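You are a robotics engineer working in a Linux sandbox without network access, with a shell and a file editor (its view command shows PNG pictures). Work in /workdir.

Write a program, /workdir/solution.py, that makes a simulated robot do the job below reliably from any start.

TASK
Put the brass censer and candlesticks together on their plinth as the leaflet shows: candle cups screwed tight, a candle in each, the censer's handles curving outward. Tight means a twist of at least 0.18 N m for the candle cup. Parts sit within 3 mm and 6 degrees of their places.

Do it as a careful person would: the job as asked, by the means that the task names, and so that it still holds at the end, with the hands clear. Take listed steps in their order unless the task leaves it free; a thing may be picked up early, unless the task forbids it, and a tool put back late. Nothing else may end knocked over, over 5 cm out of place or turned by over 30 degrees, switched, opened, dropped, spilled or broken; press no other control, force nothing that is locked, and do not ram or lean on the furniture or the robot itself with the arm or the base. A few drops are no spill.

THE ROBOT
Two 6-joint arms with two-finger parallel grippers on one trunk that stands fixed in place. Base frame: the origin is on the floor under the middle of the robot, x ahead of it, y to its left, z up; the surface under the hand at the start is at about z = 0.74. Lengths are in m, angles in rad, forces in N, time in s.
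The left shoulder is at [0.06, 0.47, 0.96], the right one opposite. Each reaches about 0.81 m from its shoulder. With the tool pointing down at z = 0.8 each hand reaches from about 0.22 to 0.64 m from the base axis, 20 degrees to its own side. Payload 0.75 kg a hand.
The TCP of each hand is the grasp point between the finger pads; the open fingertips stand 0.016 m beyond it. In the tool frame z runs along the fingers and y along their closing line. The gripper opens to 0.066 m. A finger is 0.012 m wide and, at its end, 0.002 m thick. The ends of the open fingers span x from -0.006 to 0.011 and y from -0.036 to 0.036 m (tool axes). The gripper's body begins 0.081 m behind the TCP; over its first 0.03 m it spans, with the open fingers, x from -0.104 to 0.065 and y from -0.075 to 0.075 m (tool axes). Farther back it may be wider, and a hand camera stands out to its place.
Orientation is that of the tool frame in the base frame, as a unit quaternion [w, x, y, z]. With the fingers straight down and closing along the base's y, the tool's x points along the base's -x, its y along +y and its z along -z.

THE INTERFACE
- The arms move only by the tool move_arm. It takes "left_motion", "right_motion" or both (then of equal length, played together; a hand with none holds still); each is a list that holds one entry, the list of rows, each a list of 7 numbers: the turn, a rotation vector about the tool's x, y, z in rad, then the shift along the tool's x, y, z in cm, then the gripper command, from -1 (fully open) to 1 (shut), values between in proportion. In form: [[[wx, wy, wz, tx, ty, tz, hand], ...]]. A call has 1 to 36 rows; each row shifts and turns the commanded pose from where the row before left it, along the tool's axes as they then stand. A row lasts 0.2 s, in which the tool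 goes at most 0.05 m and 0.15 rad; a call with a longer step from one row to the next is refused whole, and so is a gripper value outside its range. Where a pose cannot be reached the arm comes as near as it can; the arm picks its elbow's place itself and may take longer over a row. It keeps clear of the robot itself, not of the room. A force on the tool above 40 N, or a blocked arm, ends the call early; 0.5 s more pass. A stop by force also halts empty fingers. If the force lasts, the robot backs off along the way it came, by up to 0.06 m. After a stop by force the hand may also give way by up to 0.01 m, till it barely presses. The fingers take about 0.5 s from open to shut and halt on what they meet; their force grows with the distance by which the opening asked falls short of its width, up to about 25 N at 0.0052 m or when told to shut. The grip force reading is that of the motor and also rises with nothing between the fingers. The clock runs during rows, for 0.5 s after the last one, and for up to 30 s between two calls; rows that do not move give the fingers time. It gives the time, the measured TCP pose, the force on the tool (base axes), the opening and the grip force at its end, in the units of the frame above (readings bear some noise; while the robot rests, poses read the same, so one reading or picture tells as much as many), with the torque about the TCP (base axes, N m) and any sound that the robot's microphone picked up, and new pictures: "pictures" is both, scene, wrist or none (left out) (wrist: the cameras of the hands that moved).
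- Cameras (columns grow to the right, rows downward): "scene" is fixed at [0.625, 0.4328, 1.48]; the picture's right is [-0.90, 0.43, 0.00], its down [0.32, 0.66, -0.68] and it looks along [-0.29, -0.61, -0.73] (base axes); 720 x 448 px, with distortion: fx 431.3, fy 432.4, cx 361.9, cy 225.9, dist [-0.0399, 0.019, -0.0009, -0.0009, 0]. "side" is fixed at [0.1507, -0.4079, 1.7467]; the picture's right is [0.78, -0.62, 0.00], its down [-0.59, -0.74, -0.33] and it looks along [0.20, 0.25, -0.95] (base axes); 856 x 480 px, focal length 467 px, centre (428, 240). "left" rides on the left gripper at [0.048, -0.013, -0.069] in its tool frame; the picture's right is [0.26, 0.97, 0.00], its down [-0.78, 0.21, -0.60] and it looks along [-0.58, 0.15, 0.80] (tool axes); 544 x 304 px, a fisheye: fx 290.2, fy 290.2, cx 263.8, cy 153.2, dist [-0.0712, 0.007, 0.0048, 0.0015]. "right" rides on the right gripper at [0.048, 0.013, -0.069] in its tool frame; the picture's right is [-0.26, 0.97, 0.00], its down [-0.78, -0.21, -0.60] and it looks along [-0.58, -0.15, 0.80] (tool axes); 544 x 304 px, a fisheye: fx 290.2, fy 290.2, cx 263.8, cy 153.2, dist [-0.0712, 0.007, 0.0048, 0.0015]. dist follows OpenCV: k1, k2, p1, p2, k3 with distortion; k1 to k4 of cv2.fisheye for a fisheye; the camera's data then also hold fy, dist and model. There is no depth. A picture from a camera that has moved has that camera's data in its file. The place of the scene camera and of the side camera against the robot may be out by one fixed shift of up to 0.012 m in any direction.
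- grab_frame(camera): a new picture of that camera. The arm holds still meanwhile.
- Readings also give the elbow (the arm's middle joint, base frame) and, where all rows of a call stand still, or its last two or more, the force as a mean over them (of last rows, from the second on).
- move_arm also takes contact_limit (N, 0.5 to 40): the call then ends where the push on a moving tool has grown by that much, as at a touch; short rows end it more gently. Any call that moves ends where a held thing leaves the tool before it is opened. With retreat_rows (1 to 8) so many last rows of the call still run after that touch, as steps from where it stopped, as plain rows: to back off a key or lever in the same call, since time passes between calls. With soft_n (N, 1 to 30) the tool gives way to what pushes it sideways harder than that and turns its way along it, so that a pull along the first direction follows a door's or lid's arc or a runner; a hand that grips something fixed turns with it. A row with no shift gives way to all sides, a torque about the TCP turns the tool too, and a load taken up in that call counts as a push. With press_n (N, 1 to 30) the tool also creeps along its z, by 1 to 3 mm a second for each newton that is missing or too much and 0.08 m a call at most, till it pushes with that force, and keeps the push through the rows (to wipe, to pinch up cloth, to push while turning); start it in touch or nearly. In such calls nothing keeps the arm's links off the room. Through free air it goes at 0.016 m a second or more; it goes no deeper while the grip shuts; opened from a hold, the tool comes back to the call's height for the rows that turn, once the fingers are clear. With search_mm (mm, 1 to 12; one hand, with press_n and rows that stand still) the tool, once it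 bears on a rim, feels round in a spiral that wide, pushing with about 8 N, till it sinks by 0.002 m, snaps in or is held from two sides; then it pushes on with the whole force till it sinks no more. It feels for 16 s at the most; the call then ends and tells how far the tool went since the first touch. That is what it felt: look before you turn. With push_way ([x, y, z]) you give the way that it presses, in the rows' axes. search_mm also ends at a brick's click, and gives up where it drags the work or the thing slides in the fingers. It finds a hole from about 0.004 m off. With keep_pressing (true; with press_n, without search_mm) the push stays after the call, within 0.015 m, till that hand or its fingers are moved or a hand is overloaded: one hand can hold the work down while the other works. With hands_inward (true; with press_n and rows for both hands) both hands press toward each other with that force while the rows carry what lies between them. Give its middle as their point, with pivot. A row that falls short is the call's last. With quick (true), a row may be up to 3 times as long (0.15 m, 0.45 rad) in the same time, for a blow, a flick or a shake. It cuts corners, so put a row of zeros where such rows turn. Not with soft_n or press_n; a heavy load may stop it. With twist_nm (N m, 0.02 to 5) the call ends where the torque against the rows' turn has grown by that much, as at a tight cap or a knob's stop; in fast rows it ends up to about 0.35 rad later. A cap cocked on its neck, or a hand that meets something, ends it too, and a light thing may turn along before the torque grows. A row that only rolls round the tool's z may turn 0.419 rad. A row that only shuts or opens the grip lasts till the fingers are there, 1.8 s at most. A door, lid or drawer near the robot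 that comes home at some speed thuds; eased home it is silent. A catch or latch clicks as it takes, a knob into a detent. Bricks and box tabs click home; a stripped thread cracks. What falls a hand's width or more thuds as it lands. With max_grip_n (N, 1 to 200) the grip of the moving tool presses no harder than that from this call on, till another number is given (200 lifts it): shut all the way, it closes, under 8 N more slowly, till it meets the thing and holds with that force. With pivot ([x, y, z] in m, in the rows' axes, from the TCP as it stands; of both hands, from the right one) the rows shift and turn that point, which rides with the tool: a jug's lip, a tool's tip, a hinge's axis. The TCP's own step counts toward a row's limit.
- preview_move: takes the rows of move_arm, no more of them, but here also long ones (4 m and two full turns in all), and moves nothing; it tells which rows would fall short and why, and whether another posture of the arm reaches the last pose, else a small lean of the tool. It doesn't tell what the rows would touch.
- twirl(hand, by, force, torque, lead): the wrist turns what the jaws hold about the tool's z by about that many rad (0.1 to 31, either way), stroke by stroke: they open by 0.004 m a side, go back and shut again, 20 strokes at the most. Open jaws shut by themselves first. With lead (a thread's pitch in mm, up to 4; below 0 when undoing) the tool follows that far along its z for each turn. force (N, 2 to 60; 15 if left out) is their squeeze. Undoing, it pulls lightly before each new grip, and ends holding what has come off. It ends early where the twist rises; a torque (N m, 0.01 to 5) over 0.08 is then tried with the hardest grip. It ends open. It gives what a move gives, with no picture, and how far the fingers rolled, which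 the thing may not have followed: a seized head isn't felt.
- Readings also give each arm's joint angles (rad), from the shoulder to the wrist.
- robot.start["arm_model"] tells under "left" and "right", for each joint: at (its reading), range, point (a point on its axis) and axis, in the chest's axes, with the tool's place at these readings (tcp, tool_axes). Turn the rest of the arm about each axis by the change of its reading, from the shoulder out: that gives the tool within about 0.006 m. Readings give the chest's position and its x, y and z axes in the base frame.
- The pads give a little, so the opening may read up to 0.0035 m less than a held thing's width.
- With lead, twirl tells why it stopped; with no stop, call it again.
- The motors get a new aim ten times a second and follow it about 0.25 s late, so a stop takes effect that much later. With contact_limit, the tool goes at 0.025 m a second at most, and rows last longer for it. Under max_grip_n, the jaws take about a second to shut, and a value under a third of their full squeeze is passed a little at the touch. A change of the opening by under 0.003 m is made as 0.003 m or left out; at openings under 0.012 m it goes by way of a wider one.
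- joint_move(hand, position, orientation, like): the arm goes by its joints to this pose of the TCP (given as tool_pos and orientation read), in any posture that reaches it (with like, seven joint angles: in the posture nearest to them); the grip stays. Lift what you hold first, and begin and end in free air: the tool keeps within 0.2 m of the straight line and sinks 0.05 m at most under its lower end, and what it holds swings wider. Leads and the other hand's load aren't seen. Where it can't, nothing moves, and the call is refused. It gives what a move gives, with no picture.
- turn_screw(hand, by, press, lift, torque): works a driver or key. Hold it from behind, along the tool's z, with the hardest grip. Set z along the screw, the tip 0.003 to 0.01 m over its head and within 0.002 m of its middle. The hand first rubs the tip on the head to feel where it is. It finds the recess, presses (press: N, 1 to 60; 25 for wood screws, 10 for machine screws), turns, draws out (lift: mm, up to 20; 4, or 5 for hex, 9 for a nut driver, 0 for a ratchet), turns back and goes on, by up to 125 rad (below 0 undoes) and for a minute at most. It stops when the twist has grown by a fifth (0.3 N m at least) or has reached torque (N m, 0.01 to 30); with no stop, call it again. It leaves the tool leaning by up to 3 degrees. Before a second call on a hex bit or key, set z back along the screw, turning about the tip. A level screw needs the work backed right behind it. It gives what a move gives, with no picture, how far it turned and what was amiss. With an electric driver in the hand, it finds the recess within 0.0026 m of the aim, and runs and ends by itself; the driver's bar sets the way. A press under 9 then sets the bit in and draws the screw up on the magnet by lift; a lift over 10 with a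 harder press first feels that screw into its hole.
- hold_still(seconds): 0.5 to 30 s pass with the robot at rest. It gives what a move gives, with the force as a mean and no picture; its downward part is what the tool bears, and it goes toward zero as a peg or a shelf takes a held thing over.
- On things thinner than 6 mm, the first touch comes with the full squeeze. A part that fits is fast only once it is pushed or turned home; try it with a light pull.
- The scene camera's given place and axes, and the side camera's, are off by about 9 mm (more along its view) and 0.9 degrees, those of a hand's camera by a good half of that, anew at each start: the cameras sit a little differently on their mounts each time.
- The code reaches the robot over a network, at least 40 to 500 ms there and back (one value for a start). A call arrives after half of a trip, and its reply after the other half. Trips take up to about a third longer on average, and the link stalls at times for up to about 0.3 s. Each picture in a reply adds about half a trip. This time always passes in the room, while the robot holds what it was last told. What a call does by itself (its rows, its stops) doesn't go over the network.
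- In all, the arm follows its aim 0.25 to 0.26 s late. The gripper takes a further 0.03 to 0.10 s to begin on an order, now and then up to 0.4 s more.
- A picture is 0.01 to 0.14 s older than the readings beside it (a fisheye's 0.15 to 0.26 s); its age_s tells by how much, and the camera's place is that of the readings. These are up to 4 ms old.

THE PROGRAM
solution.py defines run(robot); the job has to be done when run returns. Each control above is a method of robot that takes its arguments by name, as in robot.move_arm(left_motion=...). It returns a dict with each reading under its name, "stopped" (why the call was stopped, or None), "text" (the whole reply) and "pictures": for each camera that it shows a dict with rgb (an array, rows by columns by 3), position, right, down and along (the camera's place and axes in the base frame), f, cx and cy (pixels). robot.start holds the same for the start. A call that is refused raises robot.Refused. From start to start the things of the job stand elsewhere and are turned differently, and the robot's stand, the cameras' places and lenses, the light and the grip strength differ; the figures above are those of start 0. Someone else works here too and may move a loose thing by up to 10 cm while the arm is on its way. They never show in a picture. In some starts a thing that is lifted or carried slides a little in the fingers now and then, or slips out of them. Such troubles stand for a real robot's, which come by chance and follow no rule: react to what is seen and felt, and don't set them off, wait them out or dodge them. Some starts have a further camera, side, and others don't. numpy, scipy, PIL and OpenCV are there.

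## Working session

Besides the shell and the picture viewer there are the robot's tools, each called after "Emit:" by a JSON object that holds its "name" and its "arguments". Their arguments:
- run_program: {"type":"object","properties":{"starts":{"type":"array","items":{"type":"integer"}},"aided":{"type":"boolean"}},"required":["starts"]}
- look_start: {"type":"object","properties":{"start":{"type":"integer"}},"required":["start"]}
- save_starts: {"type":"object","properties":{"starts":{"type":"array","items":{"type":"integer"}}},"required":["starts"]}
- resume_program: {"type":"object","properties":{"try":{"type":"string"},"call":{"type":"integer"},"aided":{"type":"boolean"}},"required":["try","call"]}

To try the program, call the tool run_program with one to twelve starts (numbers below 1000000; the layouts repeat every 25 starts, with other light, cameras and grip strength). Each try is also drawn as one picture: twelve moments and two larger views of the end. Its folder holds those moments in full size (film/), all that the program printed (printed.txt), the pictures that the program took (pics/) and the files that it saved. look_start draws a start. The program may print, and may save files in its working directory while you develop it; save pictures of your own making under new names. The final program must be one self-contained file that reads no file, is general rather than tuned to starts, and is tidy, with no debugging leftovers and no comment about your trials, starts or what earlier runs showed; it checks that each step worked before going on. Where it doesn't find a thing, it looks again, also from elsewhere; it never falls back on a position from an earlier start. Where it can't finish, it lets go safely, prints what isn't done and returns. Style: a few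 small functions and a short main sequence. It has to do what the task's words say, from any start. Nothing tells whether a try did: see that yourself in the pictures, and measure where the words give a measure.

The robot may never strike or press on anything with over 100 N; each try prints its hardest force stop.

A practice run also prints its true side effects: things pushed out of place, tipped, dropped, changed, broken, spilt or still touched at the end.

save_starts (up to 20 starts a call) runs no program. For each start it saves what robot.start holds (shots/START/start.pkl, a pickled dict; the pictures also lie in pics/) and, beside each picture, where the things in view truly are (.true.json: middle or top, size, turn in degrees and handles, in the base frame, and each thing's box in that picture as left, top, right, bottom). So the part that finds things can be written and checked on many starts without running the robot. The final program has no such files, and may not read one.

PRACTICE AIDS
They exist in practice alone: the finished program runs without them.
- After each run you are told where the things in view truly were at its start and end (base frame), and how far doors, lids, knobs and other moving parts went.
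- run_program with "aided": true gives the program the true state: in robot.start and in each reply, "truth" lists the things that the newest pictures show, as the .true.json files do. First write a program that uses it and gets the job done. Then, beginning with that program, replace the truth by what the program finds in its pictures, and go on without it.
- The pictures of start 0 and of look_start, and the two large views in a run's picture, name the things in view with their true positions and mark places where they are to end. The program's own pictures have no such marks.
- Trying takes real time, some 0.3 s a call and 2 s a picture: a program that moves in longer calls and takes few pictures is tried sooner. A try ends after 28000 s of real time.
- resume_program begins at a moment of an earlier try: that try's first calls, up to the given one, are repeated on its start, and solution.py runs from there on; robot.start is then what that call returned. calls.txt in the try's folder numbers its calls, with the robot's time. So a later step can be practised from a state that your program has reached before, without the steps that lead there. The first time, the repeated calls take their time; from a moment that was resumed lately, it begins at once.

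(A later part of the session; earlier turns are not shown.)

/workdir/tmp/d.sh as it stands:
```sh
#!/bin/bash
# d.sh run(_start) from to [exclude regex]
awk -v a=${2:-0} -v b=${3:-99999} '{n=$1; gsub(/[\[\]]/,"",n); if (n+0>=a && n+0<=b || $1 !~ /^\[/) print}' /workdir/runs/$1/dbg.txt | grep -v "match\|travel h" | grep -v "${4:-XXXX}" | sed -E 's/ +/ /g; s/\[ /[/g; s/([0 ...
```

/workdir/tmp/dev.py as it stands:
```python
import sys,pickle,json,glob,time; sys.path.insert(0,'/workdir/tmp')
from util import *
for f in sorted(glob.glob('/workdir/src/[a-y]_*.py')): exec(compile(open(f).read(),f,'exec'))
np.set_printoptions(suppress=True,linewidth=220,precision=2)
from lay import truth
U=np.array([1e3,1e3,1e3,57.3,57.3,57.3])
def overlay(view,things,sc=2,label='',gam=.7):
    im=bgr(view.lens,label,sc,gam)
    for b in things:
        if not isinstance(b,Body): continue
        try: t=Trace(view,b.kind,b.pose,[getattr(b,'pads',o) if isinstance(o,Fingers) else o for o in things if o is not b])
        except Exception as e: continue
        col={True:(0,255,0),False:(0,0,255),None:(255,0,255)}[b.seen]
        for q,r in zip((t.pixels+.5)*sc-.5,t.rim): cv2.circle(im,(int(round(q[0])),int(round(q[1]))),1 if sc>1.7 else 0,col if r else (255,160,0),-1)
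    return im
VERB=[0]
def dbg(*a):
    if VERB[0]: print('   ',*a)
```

Emit:
{"name": "run_program", "arguments": {"starts": [160,161,162,163,164,165,166,167,168,169,170,171]}}

```text
start 160: the program ran to its end; ended at 3656 s after 1807 calls; force stops 0; side effects: none; picture: runs/031_start160/film.png
truly, at the start (base frame, m): rosewood plinth middle [0.519, -0.242, 0.753], turned 4.0 degrees; candlestick foot middle [0.375, 0.165, 0.796], turned -90.0 degrees; candlestick stem middle [0.55, 0.19, 0.772], turned -90.0 degrees; drip pan middle [0.458, 0.165, 0.75], turned -90.0 degrees; red candle middle [0.598, 0.14, 0.777], turned -90.0 degrees; candlestick foot middle [0.375, 0.055, 0.796], turned -90.0 degrees; candlestick stem middle [0.55, 0.03, 0.772], turned -90.0 degrees; drip pan middle [0.458, 0.055, 0.75], turned -90.0 degrees; red candle middle [0.598, 0.08, 0.777], turned -90.0 degrees; censer pedestal middle [0.368, -0.474, 0.767], turned -86.0 degrees; censer bowl middle [0.372, -0.621, 0.769], turned 77.0 degrees; censer handle middle [0.457, -0.461, 0.776], turned -86.0 degrees; censer handle middle [0.517, -0.457, 0.776], turned -86.0 degrees; censer lid middle [0.532, -0.599, 0.765], turned 2.0 degrees; lotus bud finial middle [0.517, -0.504, 0.76], turned -139.0 degrees; candle cup middle [0.535, 0.135, 0.758], turned -90.0 degrees
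truly, at the end (base frame, m): rosewood plinth middle [0.52, -0.242, 0.753], turned 4.0 degrees; candlestick foot middle [0.408, -0.249, 0.812], turned 4.0 degrees; candlestick stem middle [0.408, -0.249, 0.815], turned -78.0 degrees; drip pan middle [0.409, -0.249, 0.849], turned -177.0 degrees; red candle middle [0.596, 0.141, 0.777], turned -90.0 degrees; candlestick foot middle [0.631, -0.234, 0.812], turned -86.0 degrees; candlestick stem middle [0.632, -0.234, 0.815], turned 172.0 degrees; drip pan middle [0.631, -0.234, 0.849], turned -131.0 degrees; red candle middle [0.596, 0.081, 0.777], turned -90.0 degrees; censer pedestal middle [0.519, -0.242, 0.783], turned 4.0 degrees; censer bowl middle [0.519, -0.243, 0.819], turned -177.0 degrees; censer handle middle [0.471, -0.245, 0.844], turned -177.0 degrees; censer handle middle [0.567, -0.24, 0.844], turned 3.0 degrees; censer lid middle [0.518, -0.242, 0.859], turned 84.0 degrees; lotus bud finial middle [0.518, -0.243, 0.885], turned -49.0 degrees; candle cup middle [0.533, 0.136, 0.758], turned -90.0 degrees
[293] the lid has left the fingers
[785] the stem has left the fingers
[1175] the candle cup is not between the fingers
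[1604] the right arm was stopped in row 25 (right hand): the held thing left the tool; the comman
[1650] the right arm was stopped in row 27 (right hand): the held thing left the tool; the comman
[1698] the right arm was stopped in row 26 (right hand): the held thing left the tool; the comman
[1737] the right arm was stopped in row 25 (right hand): the held thing left the tool; the comman
[1758] the right arm was stopped in row 23 (right hand): the held thing left the tool; the comman
[1801] the right arm was stopped in row 29 (right hand): the held thing left the tool; the comman
[1807] Not done: candle cup, candle
[1807] real 4564 s, cpu 112 s, calls 1807

start 161: the program ran to its end; ended at 2864 s after 1348 calls; force stops 0; side effects: none; picture: runs/031_start161/film.png
truly, at the start (base frame, m): rosewood plinth middle [0.347, -0.254, 0.753], turned 84.0 degrees; candlestick foot middle [0.275, 0.115, 0.796], turned -90.0 degrees; candlestick stem middle [0.45, 0.14, 0.772], turned -90.0 degrees; drip pan middle [0.358, 0.115, 0.75], turned -90.0 degrees; red candle middle [0.498, 0.09, 0.777], turned -90.0 degrees; candlestick foot middle [0.275, 0.005, 0.796], turned -90.0 degrees; candlestick stem middle [0.45, -0.02, 0.772], turned -90.0 degrees; drip pan middle [0.358, 0.005, 0.75], turned -90.0 degrees; red candle middle [0.498, 0.03, 0.777], turned -90.0 degrees; censer pedestal middle [0.272, -0.515, 0.767], turned -91.0 degrees; censer bowl middle [0.34, -0.611, 0.769], turned -91.0 degrees; censer handle middle [0.362, -0.51, 0.776], turned -91.0 degrees; censer handle middle [0.422, -0.511, 0.776], turned -91.0 degrees; censer lid middle [0.466, -0.593, 0.765], turned -53.0 degrees; lotus bud finial middle [0.277, -0.615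, 0.76], turned -82.0 degrees; candle cup middle [0.435, 0.085, 0.758], turned -90.0 degrees
truly, at the end (base frame, m): rosewood plinth middle [0.347, -0.254, 0.753], turned 83.0 degrees; candlestick foot middle [0.335, -0.365, 0.812], turned 173.0 degrees; candlestick stem middle [0.334, -0.364, 0.815], turned -104.0 degrees; drip pan middle [0.334, -0.364, 0.849], turned -112.0 degrees; red candle middle [0.334, -0.365, 0.898], turned -171.0 degrees; candlestick foot middle [0.36, -0.143, 0.812], turned -98.0 degrees; candlestick stem middle [0.359, -0.143, 0.815], turned 136.0 degrees; drip pan middle [0.36, -0.143, 0.849], turned -98.0 degrees; red candle middle [0.359, -0.143, 0.898], turned -112.0 degrees; censer pedestal middle [0.347, -0.254, 0.783], turned -96.0 degrees; censer bowl middle [0.347, -0.254, 0.819], turned -99.0 degrees; censer handle middle [0.355, -0.207, 0.844], turned 81.0 degrees; censer handle middle [0.339, -0.301, 0.844], turned -99.0 degrees; censer lid middle [0.346, -0.255, 0.859], turned -5.0 degrees; lotus bud finial middle [0.346, -0.254, 0.885], turned 29.0 degrees; candle cup middle [0.335, -0.365, 0.867], turned 151.0 degrees
[1348] real 3789 s, cpu 84 s, calls 1348

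start 162: the program ran to its end; ended at 3048 s after 1492 calls; force stops 0; side effects: none; picture: runs/031_start162/film.png
truly, at the start (base frame, m): rosewood plinth middle [0.478, -0.214, 0.753], turned -71.0 degrees; candlestick foot middle [0.326, 0.185, 0.796], turned -93.0 degrees; candlestick stem middle [0.502, 0.2, 0.772], turned -93.0 degrees; drip pan middle [0.409, 0.181, 0.75], turned -93.0 degrees; red candle middle [0.547, 0.148, 0.777], turned -93.0 degrees; candlestick foot middle [0.32, 0.076, 0.796], turned -93.0 degrees; candlestick stem middle [0.493, 0.041, 0.772], turned -93.0 degrees; drip pan middle [0.403, 0.071, 0.75], turned -93.0 degrees; red candle middle [0.544, 0.088, 0.777], turned -93.0 degrees; censer pedestal middle [0.315, -0.516, 0.767], turned 174.0 degrees; censer bowl middle [0.394, -0.618, 0.769], turned -166.0 degrees; censer handle middle [0.415, -0.467, 0.776], turned -85.0 degrees; censer handle middle [0.474, -0.462, 0.776], turned -85.0 degrees; censer lid middle [0.524, -0.486, 0.765], turned 178.0 degrees; lotus bud finial middle [0.518, -0.621, 0.76], turned 14.0 degrees; candle cup middle [0.484, 0.146, 0.758], turned -93.0 degrees
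truly, at the end (base frame, m): rosewood plinth middle [0.479, -0.213, 0.753], turned -71.0 degrees; candlestick foot middle [0.516, -0.319, 0.812], turned 108.0 degrees; candlestick stem middle [0.516, -0.318, 0.815], turned -64.0 degrees; drip pan middle [0.516, -0.318, 0.849], turned -122.0 degrees; red candle middle [0.516, -0.319, 0.898], turned 94.0 degrees; candlestick foot middle [0.443, -0.107, 0.812], turned -72.0 degrees; candlestick stem middle [0.443, -0.107, 0.815], turned 114.0 degrees; drip pan middle [0.443, -0.107, 0.849], turned -45.0 degrees; red candle middle [0.443, -0.107, 0.898], turned -100.0 degrees; censer pedestal middle [0.479, -0.213, 0.783], turned -71.0 degrees; censer bowl middle [0.479, -0.213, 0.819], turned -74.0 degrees; censer handle middle [0.466, -0.167, 0.844], turned 106.0 degrees; censer handle middle [0.492, -0.259, 0.844], turned -74.0 degrees; censer lid middle [0.478, -0.213, 0.859], turned -162.0 degrees; lotus bud finial middle [0.477, -0.213, 0.885], turned 91.0 degrees; candle cup middle [0.516, -0.319, 0.867], turned 130.0 degrees
[1492] real 3909 s, cpu 96 s, calls 1492

start 163: the program ran to its end; ended at 3263 s after 1520 calls; force stops 0; side effects: none; picture: runs/031_start163/film.png
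truly, at the start (base frame, m): rosewood plinth middle [0.431, -0.175, 0.753], turned -10.0 degrees; candlestick foot middle [0.325, 0.165, 0.796], turned -90.0 degrees; candlestick stem middle [0.5, 0.19, 0.772], turned -90.0 degrees; drip pan middle [0.408, 0.165, 0.75], turned -90.0 degrees; red candle middle [0.548, 0.14, 0.777], turned -90.0 degrees; candlestick foot middle [0.325, 0.055, 0.796], turned -90.0 degrees; candlestick stem middle [0.5, 0.03, 0.772], turned -90.0 degrees; drip pan middle [0.408, 0.055, 0.75], turned -90.0 degrees; red candle middle [0.548, 0.08, 0.777], turned -90.0 degrees; censer pedestal middle [0.297, -0.459, 0.767], turned 116.0 degrees; censer bowl middle [0.402, -0.586, 0.769], turned -72.0 degrees; censer handle middle [0.402, -0.452, 0.776], turned -87.0 degrees; censer handle middle [0.462, -0.449, 0.776], turned -87.0 degrees; censer lid middle [0.492, -0.549, 0.765], turned -87.0 degrees; lotus bud finial middle [0.291, -0.558, 0.76], turned -138.0 degrees; candle cup middle [0.485, 0.135, 0.758], turned -90.0 degrees
truly, at the end (base frame, m): rosewood plinth middle [0.431, -0.174, 0.753], turned -10.0 degrees; candlestick foot middle [0.542, -0.193, 0.812], turned 80.0 degrees; candlestick stem middle [0.542, -0.194, 0.815], turned -121.0 degrees; drip pan middle [0.542, -0.194, 0.849], turned -45.0 degrees; red candle middle [0.541, -0.194, 0.898], turned 110.0 degrees; candlestick foot middle [0.321, -0.156, 0.812], turned 80.0 degrees; candlestick stem middle [0.321, -0.156, 0.815], turned -3.0 degrees; drip pan middle [0.321, -0.156, 0.849], turned 95.0 degrees; red candle middle [0.32, -0.156, 0.898], turned -10.0 degrees; censer pedestal middle [0.431, -0.175, 0.783], turned 170.0 degrees; censer bowl middle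 [0.431, -0.175, 0.819], turned -11.0 degrees; censer handle middle [0.384, -0.166, 0.844], turned 169.0 degrees; censer handle middle [0.478, -0.185, 0.844], turned -11.0 degrees; censer lid middle [0.431, -0.176, 0.859], turned -37.0 degrees; lotus bud finial middle [0.43, -0.176, 0.885], turned -43.0 degrees; candle cup middle [0.542, -0.193, 0.867], turned -106.0 degrees
[978] the candle cup has left the fingers
[1520] real 4120 s, cpu 104 s, calls 1520

start 164: the program ran to its end; ended at 3418 s after 1905 calls; force stops 0; side effects: none; picture: runs/031_start164/film.png
truly, at the start (base frame, m): rosewood plinth middle [0.468, -0.211, 0.753], turned -149.0 degrees; candlestick foot middle [0.325, 0.165, 0.796], turned -90.0 degrees; candlestick stem middle [0.5, 0.19, 0.772], turned -90.0 degrees; drip pan middle [0.408, 0.165, 0.75], turned -90.0 degrees; red candle middle [0.548, 0.14, 0.777], turned -90.0 degrees; candlestick foot middle [0.325, 0.055, 0.796], turned -90.0 degrees; candlestick stem middle [0.5, 0.03, 0.772], turned -90.0 degrees; drip pan middle [0.408, 0.055, 0.75], turned -90.0 degrees; red candle middle [0.548, 0.08, 0.777], turned -90.0 degrees; censer pedestal middle [0.33, -0.455, 0.767], turned -90.0 degrees; censer bowl middle [0.4, -0.55, 0.769], turned -90.0 degrees; censer handle middle [0.42, -0.448, 0.776], turned -90.0 degrees; censer handle middle [0.48, -0.448, 0.776], turned -90.0 degrees; censer lid middle [0.492, -0.524, 0.765], turned -157.0 degrees; lotus bud finial middle [0.307, -0.6, 0.76], turned 9.0 degrees; candle cup middle [0.485, 0.135, 0.758], turned -90.0 degrees
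truly, at the end (base frame, m): rosewood plinth middle [0.469, -0.21, 0.753], turned -149.0 degrees; candlestick foot middle [0.373, -0.268, 0.812], turned 30.0 degrees; candlestick stem middle [0.372, -0.268, 0.815], turned -98.0 degrees; drip pan middle [0.373, -0.268, 0.849], turned -136.0 degrees; red candle middle [0.372, -0.269, 0.898], turned -45.0 degrees; candlestick foot middle [0.564, -0.152, 0.812], turned -60.0 degrees; candlestick stem middle [0.565, -0.152, 0.815], turned -104.0 degrees; drip pan middle [0.565, -0.153, 0.849], turned -79.0 degrees; red candle middle [0.564, -0.152, 0.898], turned -150.0 degrees; censer pedestal middle [0.468, -0.211, 0.783], turned -149.0 degrees; censer bowl middle [0.468, -0.211, 0.819], turned 32.0 degrees; censer handle middle [0.427, -0.236, 0.844], turned -148.0 degrees; censer handle middle [0.508, -0.185, 0.844], turned 32.0 degrees; censer lid middle [0.467, -0.211, 0.859], turned -108.0 degrees; lotus bud finial middle [0.467, -0.211, 0.885], turned 71.0 degrees; candle cup middle [0.373, -0.268, 0.867], turned -170.0 degrees
[115] the pedestal has left the fingers
[1394] the right arm was stopped in row 24 (right hand): the held thing left the tool; the comman
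[1411] the right arm was stopped in row 26 (right hand): the held thing left the tool; the comman
[1448] the right arm was stopped in row 29 (right hand): the held thing left the tool; the comman
[1504] the candle cup has left the fingers
[1905] real 4462 s, cpu 121 s, calls 1905

start 165: the program ran to its end; ended at 3094 s after 1576 calls; force stops 0; side effects: none; picture: runs/031_start165/film.png
truly, at the start (base frame, m): rosewood plinth middle [0.438, -0.189, 0.753], turned 98.0 degrees; candlestick foot middle [0.318, 0.175, 0.796], turned -90.0 degrees; candlestick stem middle [0.493, 0.201, 0.772], turned -90.0 degrees; drip pan middle [0.401, 0.176, 0.75], turned -90.0 degrees; red candle middle [0.542, 0.151, 0.777], turned -90.0 degrees; candlestick foot middle [0.319, 0.065, 0.796], turned -90.0 degrees; candlestick stem middle [0.494, 0.041, 0.772], turned -90.0 degrees; drip pan middle [0.402, 0.066, 0.75], turned -90.0 degrees; red candle middle [0.542, 0.091, 0.777], turned -90.0 degrees; censer pedestal middle [0.335, -0.465, 0.767], turned -108.0 degrees; censer bowl middle [0.395, -0.598, 0.769], turned 11.0 degrees; censer handle middle [0.405, -0.451, 0.776], turned -91.0 degrees; censer handle middle [0.465, -0.451, 0.776], turned -91.0 degrees; censer lid middle [0.505, -0.561, 0.765], turned 94.0 degrees; lotus bud finial middle [0.313, -0.559, 0.76], turned 135.0 degrees; candle cup middle [0.479, 0.146, 0.758], turned -90.0 degrees
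truly, at the end (base frame, m): rosewood plinth middle [0.438, -0.188, 0.753], turned 98.0 degrees; candlestick foot middle [0.454, -0.299, 0.812], turned -172.0 degrees; candlestick stem middle [0.455, -0.299, 0.815], turned -135.0 degrees; drip pan middle [0.454, -0.299, 0.849], turned -47.0 degrees; red candle middle [0.454, -0.3, 0.898], turned 175.0 degrees; candlestick foot middle [0.422, -0.078, 0.812], turned -82.0 degrees; candlestick stem middle [0.422, -0.077, 0.815], turned 150.0 degrees; drip pan middle [0.422, -0.077, 0.849], turned -67.0 degrees; red candle middle [0.422, -0.078, 0.898], turned -112.0 degrees; censer pedestal middle [0.438, -0.189, 0.783], turned -82.0 degrees; censer bowl middle [0.437, -0.189, 0.819], turned -81.0 degrees; censer handle middle [0.43, -0.142, 0.844], turned 99.0 degrees; censer handle middle [0.445, -0.236, 0.844], turned -81.0 degrees; censer lid middle [0.437, -0.19, 0.859], turned 149.0 degrees; lotus bud finial middle [0.436, -0.19, 0.885], turned -167.0 degrees; candle cup middle [0.454, -0.299, 0.867], turned 140.0 degrees
[207] the bowl has left the fingers
[1576] real 3931 s, cpu 107 s, calls 1576

start 166: the program ran to its end; ended at 2858 s after 1443 calls; force stops 0; side effects: none; picture: runs/031_start166/film.png
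truly, at the start (base frame, m): rosewood plinth middle [0.44, -0.195, 0.753], turned 147.0 degrees; candlestick foot middle [0.325, 0.165, 0.796], turned -90.0 degrees; candlestick stem middle [0.5, 0.19, 0.772], turned -90.0 degrees; drip pan middle [0.408, 0.165, 0.75], turned -90.0 degrees; red candle middle [0.548, 0.14, 0.777], turned -90.0 degrees; candlestick foot middle [0.325, 0.055, 0.796], turned -90.0 degrees; candlestick stem middle [0.5, 0.03, 0.772], turned -90.0 degrees; drip pan middle [0.408, 0.055, 0.75], turned -90.0 degrees; red candle middle [0.548, 0.08, 0.777], turned -90.0 degrees; censer pedestal middle [0.33, -0.455, 0.767], turned -90.0 degrees; censer bowl middle [0.4, -0.55, 0.769], turned -90.0 degrees; censer handle middle [0.42, -0.448, 0.776], turned -90.0 degrees; censer handle middle [0.48, -0.448, 0.776], turned -90.0 degrees; censer lid middle [0.484, -0.589, 0.765], turned -178.0 degrees; lotus bud finial middle [0.337, -0.612, 0.76], turned 80.0 degrees; candle cup middle [0.485, 0.135, 0.758], turned -90.0 degrees
truly, at the end (base frame, m): rosewood plinth middle [0.44, -0.195, 0.753], turned 147.0 degrees; candlestick foot middle [0.534, -0.257, 0.812], turned 146.0 degrees; candlestick stem middle [0.533, -0.256, 0.815], turned -87.0 degrees; drip pan middle [0.533, -0.256, 0.849], turned 25.0 degrees; red candle middle [0.534, -0.257, 0.898], turned 102.0 degrees; candlestick foot middle [0.346, -0.134, 0.812], turned -124.0 degrees; candlestick stem middle [0.346, -0.133, 0.815], turned 153.0 degrees; drip pan middle [0.346, -0.133, 0.849], turned 25.0 degrees; red candle middle [0.346, -0.134, 0.898], turned -93.0 degrees; censer pedestal middle [0.44, -0.196, 0.783], turned -33.0 degrees; censer bowl middle [0.439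, -0.196, 0.819], turned -33.0 degrees; censer handle middle [0.399, -0.17, 0.844], turned 147.0 degrees; censer handle middle [0.479, -0.222, 0.844], turned -33.0 degrees; censer lid middle [0.439, -0.197, 0.859], turned -120.0 degrees; lotus bud finial middle [0.439, -0.196, 0.885], turned -162.0 degrees; candle cup middle [0.534, -0.257, 0.867], turned -37.0 degrees
[1443] real 3748 s, cpu 94 s, calls 1443

start 167: the program ran to its end; ended at 3872 s after 1816 calls; force stops 0; side effects: none; picture: runs/031_start167/film.png
truly, at the start (base frame, m): rosewood plinth middle [0.424, -0.211, 0.753], turned 52.0 degrees; candlestick foot middle [0.325, 0.165, 0.796], turned -90.0 degrees; candlestick stem middle [0.5, 0.19, 0.772], turned -90.0 degrees; drip pan middle [0.408, 0.165, 0.75], turned -90.0 degrees; red candle middle [0.548, 0.14, 0.777], turned -90.0 degrees; candlestick foot middle [0.325, 0.055, 0.796], turned -90.0 degrees; candlestick stem middle [0.5, 0.03, 0.772], turned -90.0 degrees; drip pan middle [0.408, 0.055, 0.75], turned -90.0 degrees; red candle middle [0.548, 0.08, 0.777], turned -90.0 degrees; censer pedestal middle [0.334, -0.464, 0.767], turned -90.0 degrees; censer bowl middle [0.396, -0.586, 0.769], turned 53.0 degrees; censer handle middle [0.423, -0.456, 0.776], turned -90.0 degrees; censer handle middle [0.483, -0.456, 0.776], turned -90.0 degrees; censer lid middle [0.507, -0.523, 0.765], turned -148.0 degrees; lotus bud finial middle [0.301, -0.56, 0.76], turned -152.0 degrees; candle cup middle [0.485, 0.135, 0.758], turned -90.0 degrees
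truly, at the end (base frame, m): rosewood plinth middle [0.425, -0.211, 0.753], turned 52.0 degrees; candlestick foot middle [0.356, -0.3, 0.812], turned 141.0 degrees; candlestick stem middle [0.356, -0.3, 0.815], turned 178.0 degrees; drip pan middle [0.356, -0.3, 0.849], turned -113.0 degrees; red candle middle [0.356, -0.3, 0.898], turned -141.0 degrees; candlestick foot middle [0.493, -0.123, 0.812], turned -39.0 degrees; candlestick stem middle [0.492, -0.123, 0.815], turned 91.0 degrees; drip pan middle [0.493, -0.123, 0.849], turned -129.0 degrees; red candle middle [0.493, -0.123, 0.898], turned -128.0 degrees; censer pedestal middle [0.424, -0.211, 0.783], turned -128.0 degrees; censer bowl middle [0.424, -0.211, 0.819], turned 52.0 degrees; censer handle middle [0.453, -0.173, 0.844], turned 52.0 degrees; censer handle middle [0.394, -0.248, 0.844], turned -128.0 degrees; censer lid middle [0.425, -0.21, 0.859], turned -125.0 degrees; lotus bud finial middle [0.425, -0.21, 0.885], turned 98.0 degrees; candle cup middle [0.356, -0.3, 0.867], turned -73.0 degrees
[340] the finial has left the fingers
[380] the finial is not between the fingers
[418] the finial is not between the fingers
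[459] the finial has left the fingers
[507] the finial is not between the fingers
[809] the stem has left the fingers
[849] the stem is not between the fingers
[1213] the drip pan does not sit in its place
[1816] real 4698 s, cpu 181 s, calls 1816

start 168: the program ran to its end; ended at 2888 s after 1623 calls; force stops 0; side effects: none; picture: runs/031_start168/film.png
truly, at the start (base frame, m): rosewood plinth middle [0.418, -0.233, 0.753], turned -37.0 degrees; candlestick foot middle [0.275, 0.115, 0.796], turned -90.0 degrees; candlestick stem middle [0.45, 0.14, 0.772], turned -90.0 degrees; drip pan middle [0.358, 0.115, 0.75], turned -90.0 degrees; red candle middle [0.498, 0.09, 0.777], turned -90.0 degrees; candlestick foot middle [0.275, 0.005, 0.796], turned -90.0 degrees; candlestick stem middle [0.45, -0.02, 0.772], turned -90.0 degrees; drip pan middle [0.358, 0.005, 0.75], turned -90.0 degrees; red candle middle [0.498, 0.03, 0.777], turned -90.0 degrees; censer pedestal middle [0.28, -0.505, 0.767], turned -90.0 degrees; censer bowl middle [0.367, -0.632, 0.769], turned 179.0 degrees; censer handle middle [0.37, -0.498, 0.776], turned -90.0 degrees; censer handle middle [0.43, -0.498, 0.776], turned -90.0 degrees; censer lid middle [0.455, -0.6, 0.765], turned -90.0 degrees; lotus bud finial middle [0.455, -0.666, 0.76], turned 80.0 degrees; candle cup middle [0.435, 0.085, 0.758], turned -90.0 degrees
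truly, at the end (base frame, m): rosewood plinth middle [0.418, -0.233, 0.753], turned -37.0 degrees; candlestick foot middle [0.508, -0.3, 0.812], turned -127.0 degrees; candlestick stem middle [0.508, -0.3, 0.815], turned -2.0 degrees; drip pan middle [0.508, -0.3, 0.849], turned -145.0 degrees; red candle middle [0.507, -0.299, 0.898], turned -172.0 degrees; candlestick foot middle [0.328, -0.166, 0.812], turned -38.0 degrees; candlestick stem middle [0.329, -0.166, 0.815], turned -165.0 degrees; drip pan middle [0.329, -0.166, 0.849], turned -53.0 degrees; red candle middle [0.328, -0.166, 0.898], turned -95.0 degrees; censer pedestal middle [0.418, -0.233, 0.783], turned -37.0 degrees; censer bowl middle [0.418, -0.233, 0.819], turned -37.0 degrees; censer handle middle [0.456, -0.262, 0.844], turned -37.0 degrees; censer handle middle [0.38, -0.205, 0.844], turned 143.0 degrees; censer lid middle [0.419, -0.234, 0.859], turned -39.0 degrees; lotus bud finial middle [0.418, -0.234, 0.885], turned 144.0 degrees; candle cup middle [0.508, -0.3, 0.867], turned -169.0 degrees
[1186] the right arm was stopped in row 29 (right hand): the held thing left the tool; the comman
[1204] the right arm was stopped in row 33 (right hand): the held thing left the tool; the comman
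[1623] real 3884 s, cpu 99 s, calls 1623

start 169: the program ran to its end; ended at 2860 s after 1420 calls; force stops 0; side effects: none; picture: runs/031_start169/film.png
truly, at the start (base frame, m): rosewood plinth middle [0.339, -0.187, 0.753], turned -91.0 degrees; candlestick foot middle [0.325, 0.165, 0.796], turned -90.0 degrees; candlestick stem middle [0.5, 0.19, 0.772], turned -90.0 degrees; drip pan middle [0.408, 0.165, 0.75], turned -90.0 degrees; red candle middle [0.548, 0.14, 0.777], turned -90.0 degrees; candlestick foot middle [0.325, 0.055, 0.796], turned -90.0 degrees; candlestick stem middle [0.5, 0.03, 0.772], turned -90.0 degrees; drip pan middle [0.408, 0.055, 0.75], turned -90.0 degrees; red candle middle [0.548, 0.08, 0.777], turned -90.0 degrees; censer pedestal middle [0.529, -0.468, 0.767], turned -87.0 degrees; censer bowl middle [0.398, -0.566, 0.769], turned -7.0 degrees; censer handle middle [0.42, -0.448, 0.776], turned -90.0 degrees; censer handle middle [0.48, -0.448, 0.776], turned -90.0 degrees; censer lid middle [0.505, -0.55, 0.765], turned -90.0 degrees; lotus bud finial middle [0.304, -0.53, 0.76], turned 0.0 degrees; candle cup middle [0.485, 0.135, 0.758], turned -90.0 degrees
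truly, at the end (base frame, m): rosewood plinth middle [0.339, -0.187, 0.753], turned -91.0 degrees; candlestick foot middle [0.338, -0.299, 0.812], turned 179.0 degrees; candlestick stem middle [0.338, -0.3, 0.815], turned -77.0 degrees; drip pan middle [0.337, -0.3, 0.849], turned -62.0 degrees; red candle middle [0.337, -0.3, 0.898], turned -76.0 degrees; candlestick foot middle [0.341, -0.075, 0.812], turned -92.0 degrees; candlestick stem middle [0.341, -0.076, 0.815], turned 163.0 degrees; drip pan middle [0.341, -0.076, 0.849], turned 163.0 degrees; red candle middle [0.341, -0.076, 0.898], turned -149.0 degrees; censer pedestal middle [0.339, -0.188, 0.783], turned -91.0 degrees; censer bowl middle [0.339, -0.187, 0.819], turned 88.0 degrees; censer handle middle [0.34, -0.14, 0.844], turned 88.0 degrees; censer handle middle [0.337, -0.235, 0.844], turned -92.0 degrees; censer lid middle [0.338, -0.188, 0.859], turned -47.0 degrees; lotus bud finial middle [0.338, -0.188, 0.885], turned 58.0 degrees; candle cup middle [0.338, -0.299, 0.867], turned -166.0 degrees
[1420] real 3688 s, cpu 98 s, calls 1420

start 170: the program ran to its end; ended at 2742 s after 1468 calls; force stops 0; side effects: none; picture: runs/031_start170/film.png
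truly, at the start (base frame, m): rosewood plinth middle [0.439, -0.257, 0.753], turned 105.0 degrees; candlestick foot middle [0.275, 0.115, 0.796], turned -90.0 degrees; candlestick stem middle [0.45, 0.14, 0.772], turned -90.0 degrees; drip pan middle [0.358, 0.115, 0.75], turned -90.0 degrees; red candle middle [0.498, 0.09, 0.777], turned -90.0 degrees; candlestick foot middle [0.275, 0.005, 0.796], turned -90.0 degrees; candlestick stem middle [0.45, -0.02, 0.772], turned -90.0 degrees; drip pan middle [0.358, 0.005, 0.75], turned -90.0 degrees; red candle middle [0.498, 0.03, 0.777], turned -90.0 degrees; censer pedestal middle [0.28, -0.505, 0.767], turned -90.0 degrees; censer bowl middle [0.35, -0.6, 0.769], turned -90.0 degrees; censer handle middle [0.37, -0.498, 0.776], turned -90.0 degrees; censer handle middle [0.43, -0.498, 0.776], turned -90.0 degrees; censer lid middle [0.445, -0.57, 0.765], turned -99.0 degrees; lotus bud finial middle [0.285, -0.643, 0.76], turned -103.0 degrees; candle cup middle [0.435, 0.085, 0.758], turned -90.0 degrees
truly, at the end (base frame, m): rosewood plinth middle [0.44, -0.256, 0.753], turned 104.0 degrees; candlestick foot middle [0.467, -0.365, 0.812], turned -167.0 degrees; candlestick stem middle [0.467, -0.364, 0.815], turned -84.0 degrees; drip pan middle [0.468, -0.364, 0.849], turned 179.0 degrees; red candle middle [0.467, -0.365, 0.898], turned -152.0 degrees; candlestick foot middle [0.413, -0.147, 0.812], turned -76.0 degrees; candlestick stem middle [0.413, -0.148, 0.815], turned 155.0 degrees; drip pan middle [0.413, -0.148, 0.849], turned -90.0 degrees; red candle middle [0.413, -0.148, 0.898], turned -107.0 degrees; censer pedestal middle [0.44, -0.256, 0.783], turned -76.0 degrees; censer bowl middle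 [0.44, -0.257, 0.819], turned -75.0 degrees; censer handle middle [0.428, -0.211, 0.844], turned 105.0 degrees; censer handle middle [0.452, -0.303, 0.844], turned -75.0 degrees; censer lid middle [0.439, -0.257, 0.859], turned -56.0 degrees; lotus bud finial middle [0.439, -0.257, 0.885], turned -43.0 degrees; candle cup middle [0.467, -0.365, 0.867], turned 127.0 degrees
[1036] the right arm was stopped in row 23 (right hand): the held thing left the tool; the comman
[1075] the right arm was stopped in row 23 (right hand): the held thing left the tool; the comman
[1468] real 3836 s, cpu 91 s, calls 1468

start 171: the program ran to its end; ended at 2908 s after 1531 calls; force stops 0; side effects: none; picture: runs/031_start171/film.png
truly, at the start (base frame, m): rosewood plinth middle [0.471, -0.197, 0.753], turned -44.0 degrees; candlestick foot middle [0.325, 0.165, 0.796], turned -90.0 degrees; candlestick stem middle [0.5, 0.19, 0.772], turned -90.0 degrees; drip pan middle [0.408, 0.165, 0.75], turned -90.0 degrees; red candle middle [0.548, 0.14, 0.777], turned -90.0 degrees; candlestick foot middle [0.325, 0.055, 0.796], turned -90.0 degrees; candlestick stem middle [0.5, 0.03, 0.772], turned -90.0 degrees; drip pan middle [0.408, 0.055, 0.75], turned -90.0 degrees; red candle middle [0.548, 0.08, 0.777], turned -90.0 degrees; censer pedestal middle [0.306, -0.502, 0.767], turned 170.0 degrees; censer bowl middle [0.384, -0.553, 0.769], turned -95.0 degrees; censer handle middle [0.412, -0.453, 0.776], turned -95.0 degrees; censer handle middle [0.472, -0.459, 0.776], turned -95.0 degrees; censer lid middle [0.496, -0.604, 0.765], turned 89.0 degrees; lotus bud finial middle [0.304, -0.595, 0.76], turned -48.0 degrees; candle cup middle [0.485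, 0.135, 0.758], turned -90.0 degrees
truly, at the end (base frame, m): rosewood plinth middle [0.471, -0.196, 0.753], turned -45.0 degrees; candlestick foot middle [0.551, -0.275, 0.812], turned 134.0 degrees; candlestick stem middle [0.551, -0.275, 0.815], turned -39.0 degrees; drip pan middle [0.551, -0.275, 0.849], turned -167.0 degrees; red candle middle [0.551, -0.275, 0.898], turned 75.0 degrees; candlestick foot middle [0.391, -0.117, 0.812], turned -135.0 degrees; candlestick stem middle [0.392, -0.118, 0.815], turned 141.0 degrees; drip pan middle [0.392, -0.118, 0.849], turned -151.0 degrees; red candle middle [0.392, -0.117, 0.898], turned -120.0 degrees; censer pedestal middle [0.47, -0.196, 0.783], turned 135.0 degrees; censer bowl middle [0.47, -0.196, 0.819], turned -45.0 degrees; censer handle middle [0.436, -0.163, 0.844], turned 135.0 degrees; censer handle middle [0.504, -0.23, 0.844], turned -45.0 degrees; censer lid middle [0.47, -0.196, 0.859], turned 150.0 degrees; lotus bud finial middle [0.47, -0.196, 0.885], turned 27.0 degrees; candle cup middle [0.551, -0.275, 0.867], turned 146.0 degrees
[440] the candlestick foot has left the fingers
[1531] real 3772 s, cpu 102 s, calls 1531
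```

```bash
cd /workdir; tmp/d.sh 031_start160 1130 1810 "look \|line\|down" | head -150
```

```text
[1130] stroke 28% turns False 5 25.1 [0.4 1.0 0.5 -0.1 1.4 0.8] [0.3 -1.1 98.9]
[1136] pick off [-0.0 -0.5 -1.6]
[1138] closed 24.6 33.3
[1141] stroke 28% turns False 9 24.6 [0.4 1. 0.5 -0.1 1.4 0.8] [0.3 -1.0 98.7]
[1145] pick off [1.1 0.5 8.1]
[1148] pick off [-0.4 -0.2 -0.0]
[1150] closed 25.1 33.3
[1153] stroke 30% turns False 1 25.1 [0.4 1.0 0.5 -0.2 1.4 0.9] [0.2 -1.0 98.5]
[1157] pick off [-0.7 -0.0 7.7]
[1162] pick off [-1.1 -0.0 -5.2 ]
[1169] pick off [-1.6 -1.0 -3.2]
[1174] pick off [0.9 -0.3 7.4]
[1175] closed 42.1 0.1
[1175] TROUBLE the candle cup is not between the fingers
[1175] state saved candle cup
[1180] recognise candle cup [0.7 0.7]
[1190] pick off [-0.2 0.3 1.1]
[1192] closed 24.6 33.0
[1194] stroke 12% turns False 6 24.6 [0.4 1.0 0.5 -0.1 1.4 0.7] [-0.3 0.0 98.0]
[1199] pick off [-0.3 0.0 -2.8]
[1201] closed 25.1 33.1
[1204] stroke 28% turns False -4 25.1 [0.4 1.0 0.4 -0.1 1.4 0.8] [0.4 -0.5 97.6]
[1210] pick off [0.5 0.2 -0.5]
[1212] closed 24.6 32.9
[1215] stroke 27% turns False 4 24.4 [0.4 1.0 0.5 -0.1 1.4 0.8] [0.4 -0.6 97.4]
[1221] pick off [-0.0 -0.6 -7.7]
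[1223] pick off [-0.9 -0.1 -5.0]
[1225] pick off [-1. -0.0 -4.7]
[1227] pick off [-1.1 0.1 -4.3]
[1229] closed 23.9 33.1
[1234] pick off [-1.1 -1.3 -9.2]
[1239] pick off [-1.0 0.1 1.2]
[1241] closed 24.6 32.8
[1244] stroke 28% turns False 6 24.6 [0.4 1.0 0.5 -0.1 1.4 0.8] [0.9 -0.6 97.3]
[1248] pick off [-0.9 -1.3 8.8]
[1250] pick off [0.5 0.0 3.2]
[1252] closed 25.3 33.3
[1255] stroke 25% turns False 5 25.3 [0.4 0.9 0.5 -0.1 1.4 0.7] [0.7 -0.6 97.0]
[1259] pick off [-1.5 -0.5 9.1]
[1261] pick off [0.2 -0.2 3.4]
[1263] closed 24.4 33.0
[1266] stroke 28% turns False 4 24.4 [0.4 1.0 0.5 -0.1 1.4 0.8] [0.8 -0.7 96.8]
[1270] pick off [-0.4 -1.7 9.7]
[1273] pick off [-0.3 -0.3 1.0]
[1275] closed 25.3 33.0
[1278] stroke 28% turns False -2 25.1 [0.4 0.9 0.5 -0.1 1.4 0.8] [0.9 -0.8 96.6]
[1286] pick off [1.2 -0.0 0.1]
[1288] closed 25.3 33.0
[1291] stroke 30% turns False 5 25.3 [0.4 1.0 0.5 -0.2 1.4 0.9] [0.7 -0.7 96.4]
[1295] pick off [-0.8 -1.0 7.6]
[1298] pick off [0.0 0.1 1.4]
[1300] closed 25.3 32.9
[1302] STOP move_arm stopped in row 7 (right hand): the torque grew by the amount asked; the commanded pose is now the measured on
[1302] stroke 2% turns True 0 25.3 [0.3 0.9 0.5 0.2 1.4 -1.0] [0.8 -0.9 96.4]
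[1306] pick off [0.8 -0.1 5.9]
[1308] pick off [1.8 1.3 8.0]
[1312] pick off [0.1 0. 5.0]
[1314] pick off [1.9 0.2 5.6 ]
[1316] closed 26.0 32.8
[1318] firm False 22 -7 426 25.8
[1322] pick off [3.4 6.5 16.0]
[1325] pick off [0.6 -0.1 2.7]
[1327] closed 25.3 32.8
[1329] STOP move_arm stopped in row 5 (right hand): the torque grew by the amount asked; the commanded pose is now the measured on
[1329] stroke 1% turns True -1 24.8 [0.2 0.9 0.6 0.2 1.3 -1.1] [0.6 -0.7 95.7]
[1333] pick off [1.5 -2.4 5.5]
[1337] pick off [-0.3 -0.3 3.8]
[1339] closed 25.8 32.7
[1341] firm False 22 -2 402 25.8
[1345] pick off [1.2 2.0 5.4]
[1347] pick off [0.6 -0.4 0.6]
[1349] closed 24.6 32.6
[1352] stroke 33% turns False -4 24.6 [0.4 1.0 0.4 -0.2 1.5 0.8] [0.5 -0.5 95.7 ]
[1361] pick off [0.1 0.4 -2.0]
[1363] closed 24.6 33.0
[1367] pick off [-0.3 -0.2 -3.2]
[1369] closed 25.3 33.3
[1373] pick off [-1.0 -1.0 -7.0]
[1377] pick off [0.0 -0.1 -3.5]
[1379] closed 23.9 33.2
[1383] pick off [-0.8 -0.5 -9.9]
[1385] pick off [0.0 -0.7 -0.1]
[1387] closed 25.1 33.4
[1398] pick off [1.9 0.8 -2.4]
[1400] pick off [-0.0 0.1 -0.3]
[1402] closed 24.8 33.2
[1407] pick off [-0.9 -0.6 -9.1]
[1413] pick off [1.2 0.2 0.0]
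[1415] closed 25.1 32.2
[1419] pick off [0.1 -0.3 -4.6]
[1423] pick off [-1.1 -0.2 -3.1 ]
[1425] closed 24.4 33.2
[1430] pick off [-1.5 -0.8 -9.3]
[1433] pick off [0.6 -0.6 0.8]
[1435] closed 24.8 33.3
[1439] pick off [-0.5 -0.9 -5.3]
[1441] pick off [-0.7 -0.6 -5.4]
[1443] pick off [-0.2 -0.2 0.1]
[1445] closed 25.1 33.3
[1448] stroke 33% turns False 5 24.8 [0.4 1.0 0.5 -0.2 1.4 0.7] [1.6 -0.9 95.5]
[1456] pick off [1.0 -0.4 0.3]
[1458] closed 25.1 32.5
[1463] pick off [0.0 -0.7 -2.8 ]
[1465] closed 25.1 33.7
[1474] pick off [-1.8 -0.6 -9.1]
[1476] pick off [-0.6 -0.3 0.2]
[1478] closed 25.1 33.6
[1484] pick off [-1.0 -0.0 -8.3]
[1487] pick off [-0.7 -0.0 1.0]
[1489] closed 25.1 32.7
[1492] stroke 33% turns False 2 24.6 [0.4 1.0 0.5 -0.2 1.4 0.7] [1.7 -0.8 95.1]
[1502] pick off [2.7 1.0 -0.5]
[1505] pick off [0.8 0.1 0.1]
[1507] closed 24.4 33.2
[1511] pick off [0.1 0.4 -2.4]
[1513] closed 24.4 33.0
[1522] pick off [0.1 0.0 -6.2 ]
[1526] pick off [1.4 -0.0 4. ]
[1535] pick off [2.2 -0.0 3.6]
[1538] pick off [0.0 -0.3 -0.1]
[1540] closed 24.8 33.3
[1542] STOP move_arm stopped in row 9 (right hand): the torque grew by the amount asked; the commanded pose is now the measured on
[1542] stroke 3% turns True -3 24.8 [0.3 0.9 0.6 0.2 1.3 -1.2] [1.8 -0.5 94.8]
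[1549] pick off [0.4 0.0 -1.3]
[1551] closed 25.3 33.1
[1553] firm False 21 0 0 25.3
[1557] pick off [-1.1 -0.8 -9.4]
[1561] pick off [-0.7 0.3 -1.0]
[1563] closed 25.3 33.1
[1567] pick off [-1.1 -0.2 -7.4]
[1573] pick off [-0.0 -0.1 -2.7]
[1575] closed 24.8 32.8
[1579] pick off [-0.5 -0.0 -8.1 ]
[1581] pick off [-0.6 0.1 5.5]
[1583] pick off [0.3 -0.0 1.0]
[1585] closed 25.5 32.1
[1587] STOP move_arm stopped in row 10 (right hand): the torque grew by the amount asked; the commanded pose is now the measured o
[1587] stroke 3% turns True -2 25.5 [0.2 0.9 0.5 0.2 1.4 -1.3] [1.8 -0.8 94.9]
[1591] pick off [0.3 0.0 -1.2]
[1593] closed 25.5 32.6
[1595] firm False 20 17 398 24.6
[1600] pick off [-0.4 -0.5 0.0]
[1602] closed 25.3 33.1
[1604] STOP move_arm stopped in row 25 (right hand): the held thing left the tool; the commanded pose is now the measured one
[1604] TROUBLE the right arm was stopped in row 25 (right hand): the held thing left the tool; the commanded pose is now the measu
[1605] state saved candle cup
[1617] pick off [0.3 0.6 1.9 ]
[1619] closed 25.3 33.0
[1621] STOP move_arm stopped in row 8 (right hand): the torque grew by the amount asked; the commanded pose is now the measured on
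[1621] stroke 3% turns True 2 24.6 [0.3 0.8 0.7 0.0 1.2 -0.1] [1.6 -0.5 94.7]
```

View /workdir/runs/031_start160/film.png

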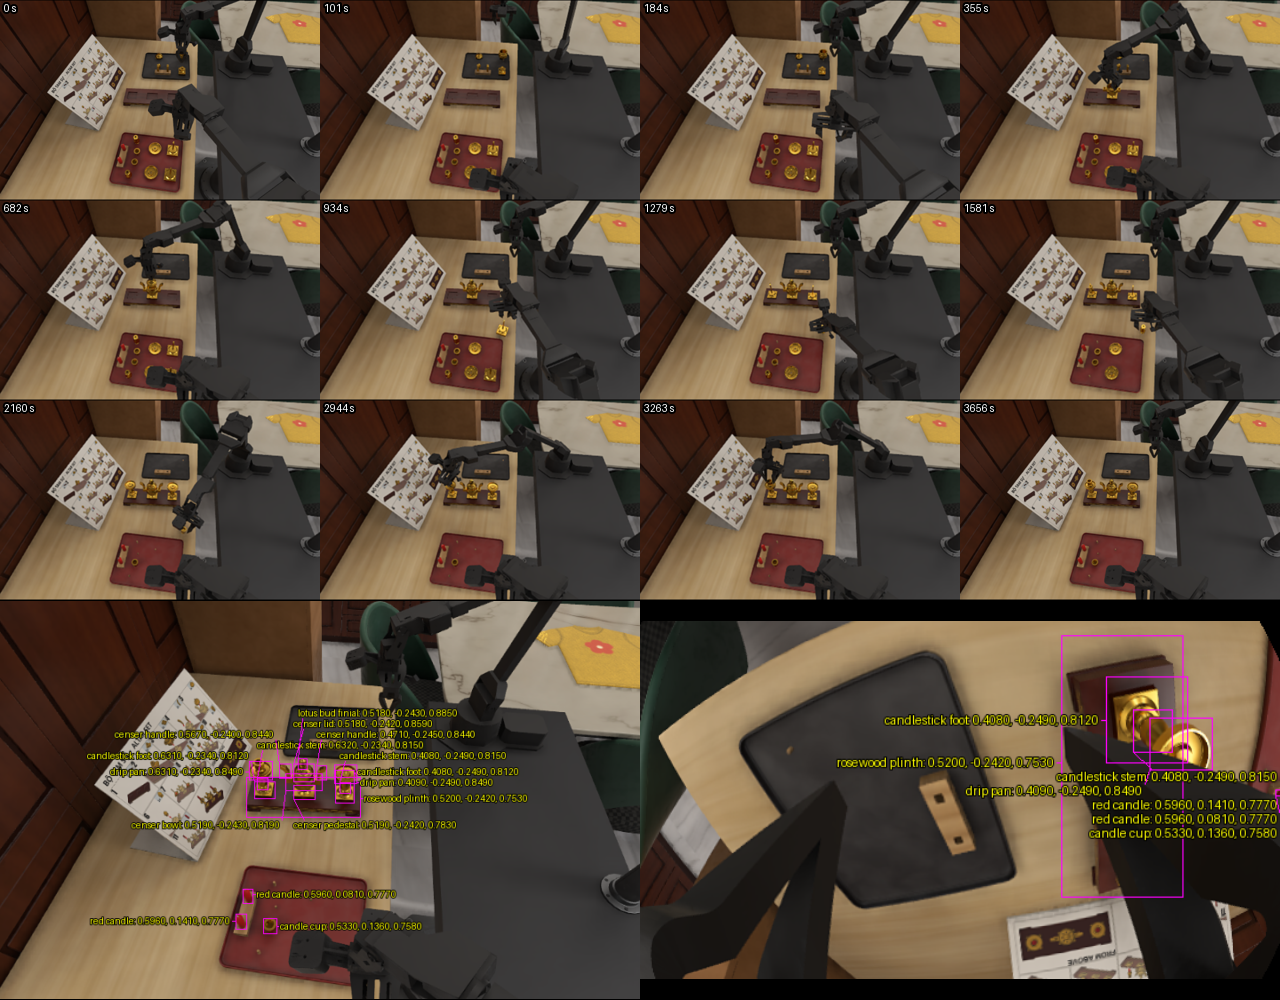

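```bash
cd /workdir; tmp/d.sh 031_start160 1030 1130 "look \|line\|down\|pick off" | cut -c1-110; echo ...; tmp/d.sh 031_start160 1605 1810 "look \|line\|down\|pick off\|TROUBLE\|state" | cut -c1-100; cat tmp/tw.py
```

```text
[1031] left drip pan True [1.3 -0.3 1.1] 0.1
[1031] state saved candle cup
[1031] near left candle cup cost 2.4 (7, 7, array([0.3, -0.0, 0.7]))
[1047] closed 24.8 33.0
[1050] in hand True [-1.2 0.0 -1.2 0.0 -0.1 -0.0] 24.8
[1069] lowered candle cup 0 [-1.5 2.1 1.8 1.5 0.7 0.2]
[1073] plan candle cup cost 2.8 14 14 candlestick foot
[1089] closed 25.3 32.7
[1092] in hand True [0.1 0.0 -0.2 0.3 0.3 -0.3] 25.3
[1111] lowered candle cup 0 [0.3 -0.2 0.6 0.0 -0. -0.0]
[1113] stroke 14% turns False 8 25.3 [0.4 1.0 0.5 -0.1 1.4 0.8] [0.2 -0.2 98.6]
[1127] closed 25.3 32.8
[1130] stroke 28% turns False 5 25.1 [0.4 1.0 0.5 -0.1 1.4 0.8] [0.3 -1.1 98.9]
...
[1619] closed 25.3 33.0
[1621] STOP move_arm stopped in row 8 (right hand): the torque grew by the amount asked; the command
[1621] stroke 3% turns True 2 24.6 [0.3 0.8 0.7 0.0 1.2 -0.1] [1.6 -0.5 94.7]
[1632] closed 25.3 32.9
[1634] firm False 22 37 380 24.8
[1648] closed 25.3 33.1
[1650] STOP move_arm stopped in row 27 (right hand): the held thing left the tool; the commanded pos
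[1665] closed 25.3 33.0
[1667] STOP move_arm stopped in row 9 (right hand): the torque grew by the amount asked; the command
[1667] stroke 4% turns True -4 24.6 [0.3 0.8 0.7 0.0 1.2 -0.0] [1.5 -0.6 94.9]
[1686] closed 25.5 32.7
[1688] firm False 22 42 386 24.6
[1696] closed 25.3 32.5
[1698] STOP move_arm stopped in row 26 (right hand): the held thing left the tool; the commanded pos
[1716] closed 25.3 32.7
[1718] STOP move_arm stopped in row 9 (right hand): the torque grew by the amount asked; the command
[1718] stroke 3% turns True -6 24.6 [0.3 0.9 0.7 0.0 1.2 -0.1] [1.4 -0.6 95.1]
[1726] closed 25.3 32.5
[1728] firm False 22 38 384 24.6
[1735] closed 25.3 32.9
[1737] STOP move_arm stopped in row 25 (right hand): the held thing left the tool; the commanded pos
[1756] closed 25.3 32.8
[1758] STOP move_arm stopped in row 23 (right hand): the held thing left the tool; the commanded pos
[1774] closed 25.3 33.0
[1776] STOP move_arm stopped in row 11 (right hand): the torque grew by the amount asked; the comman
[1776] stroke 6% turns True 1 24.6 [0.3 0.9 0.7 0.0 1.2 0.0] [1.4 -0.1 94.9]
[1790] closed 25.3 32.6
[1792] firm False 22 27 398 24.6
[1799] closed 25.3 33.2
[1801] STOP move_arm stopped in row 29 (right hand): the held thing left the tool; the commanded pos
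from dev import *
import re
for run in sorted(glob.glob(f'/workdir/runs/{sys.argv[1]}*')):
    start,LOG=pickle.load(open(run+'/log.pkl','rb'));out=[]
    for i,(n,kw,r) in enumerate(LOG):
        if 'twist_nm' in kw and (r['stopped'] or kw['twist_nm']>.15):
            p=LOG[i-1][2];rows=np.array(kw['right_motion'][0]);row=re.search(r'row (\d+)',r['stopped'] or '');row=int(row[1]) if row else len(rows)
            w,*x=r['right_orientation'];R=Rotation.from_quat([*x,w]).as_matrix()
            tw=lambda r:-R[:,2]@r['right_moment']
            out.append('%d %s t%.2f r%d/%d cmd%.2f got%.2f M%.2f>%.2f w%.1f>%.1f pit%.0f'%(i+1,'-' if not r['stopped'] else 'T' if 'torque' in r['stopped'] else 'LEFT',kw['twist_nm'],row,len(rows),rows[:row,2].sum(),r['right_joint angles'][6]-p['right_joint angles'][6],tw(p),tw(r),p['right_gripper_width']*1e3,r['right_gripper_width']*1e3,np.degrees(np.arccos(-R[2,2]))))
    if out: print(run[-3:],'F%.0f'%max(r.get('right_finger_force',0) for n,k,r in LOG));print('  '+'\n  '.join(out))
```

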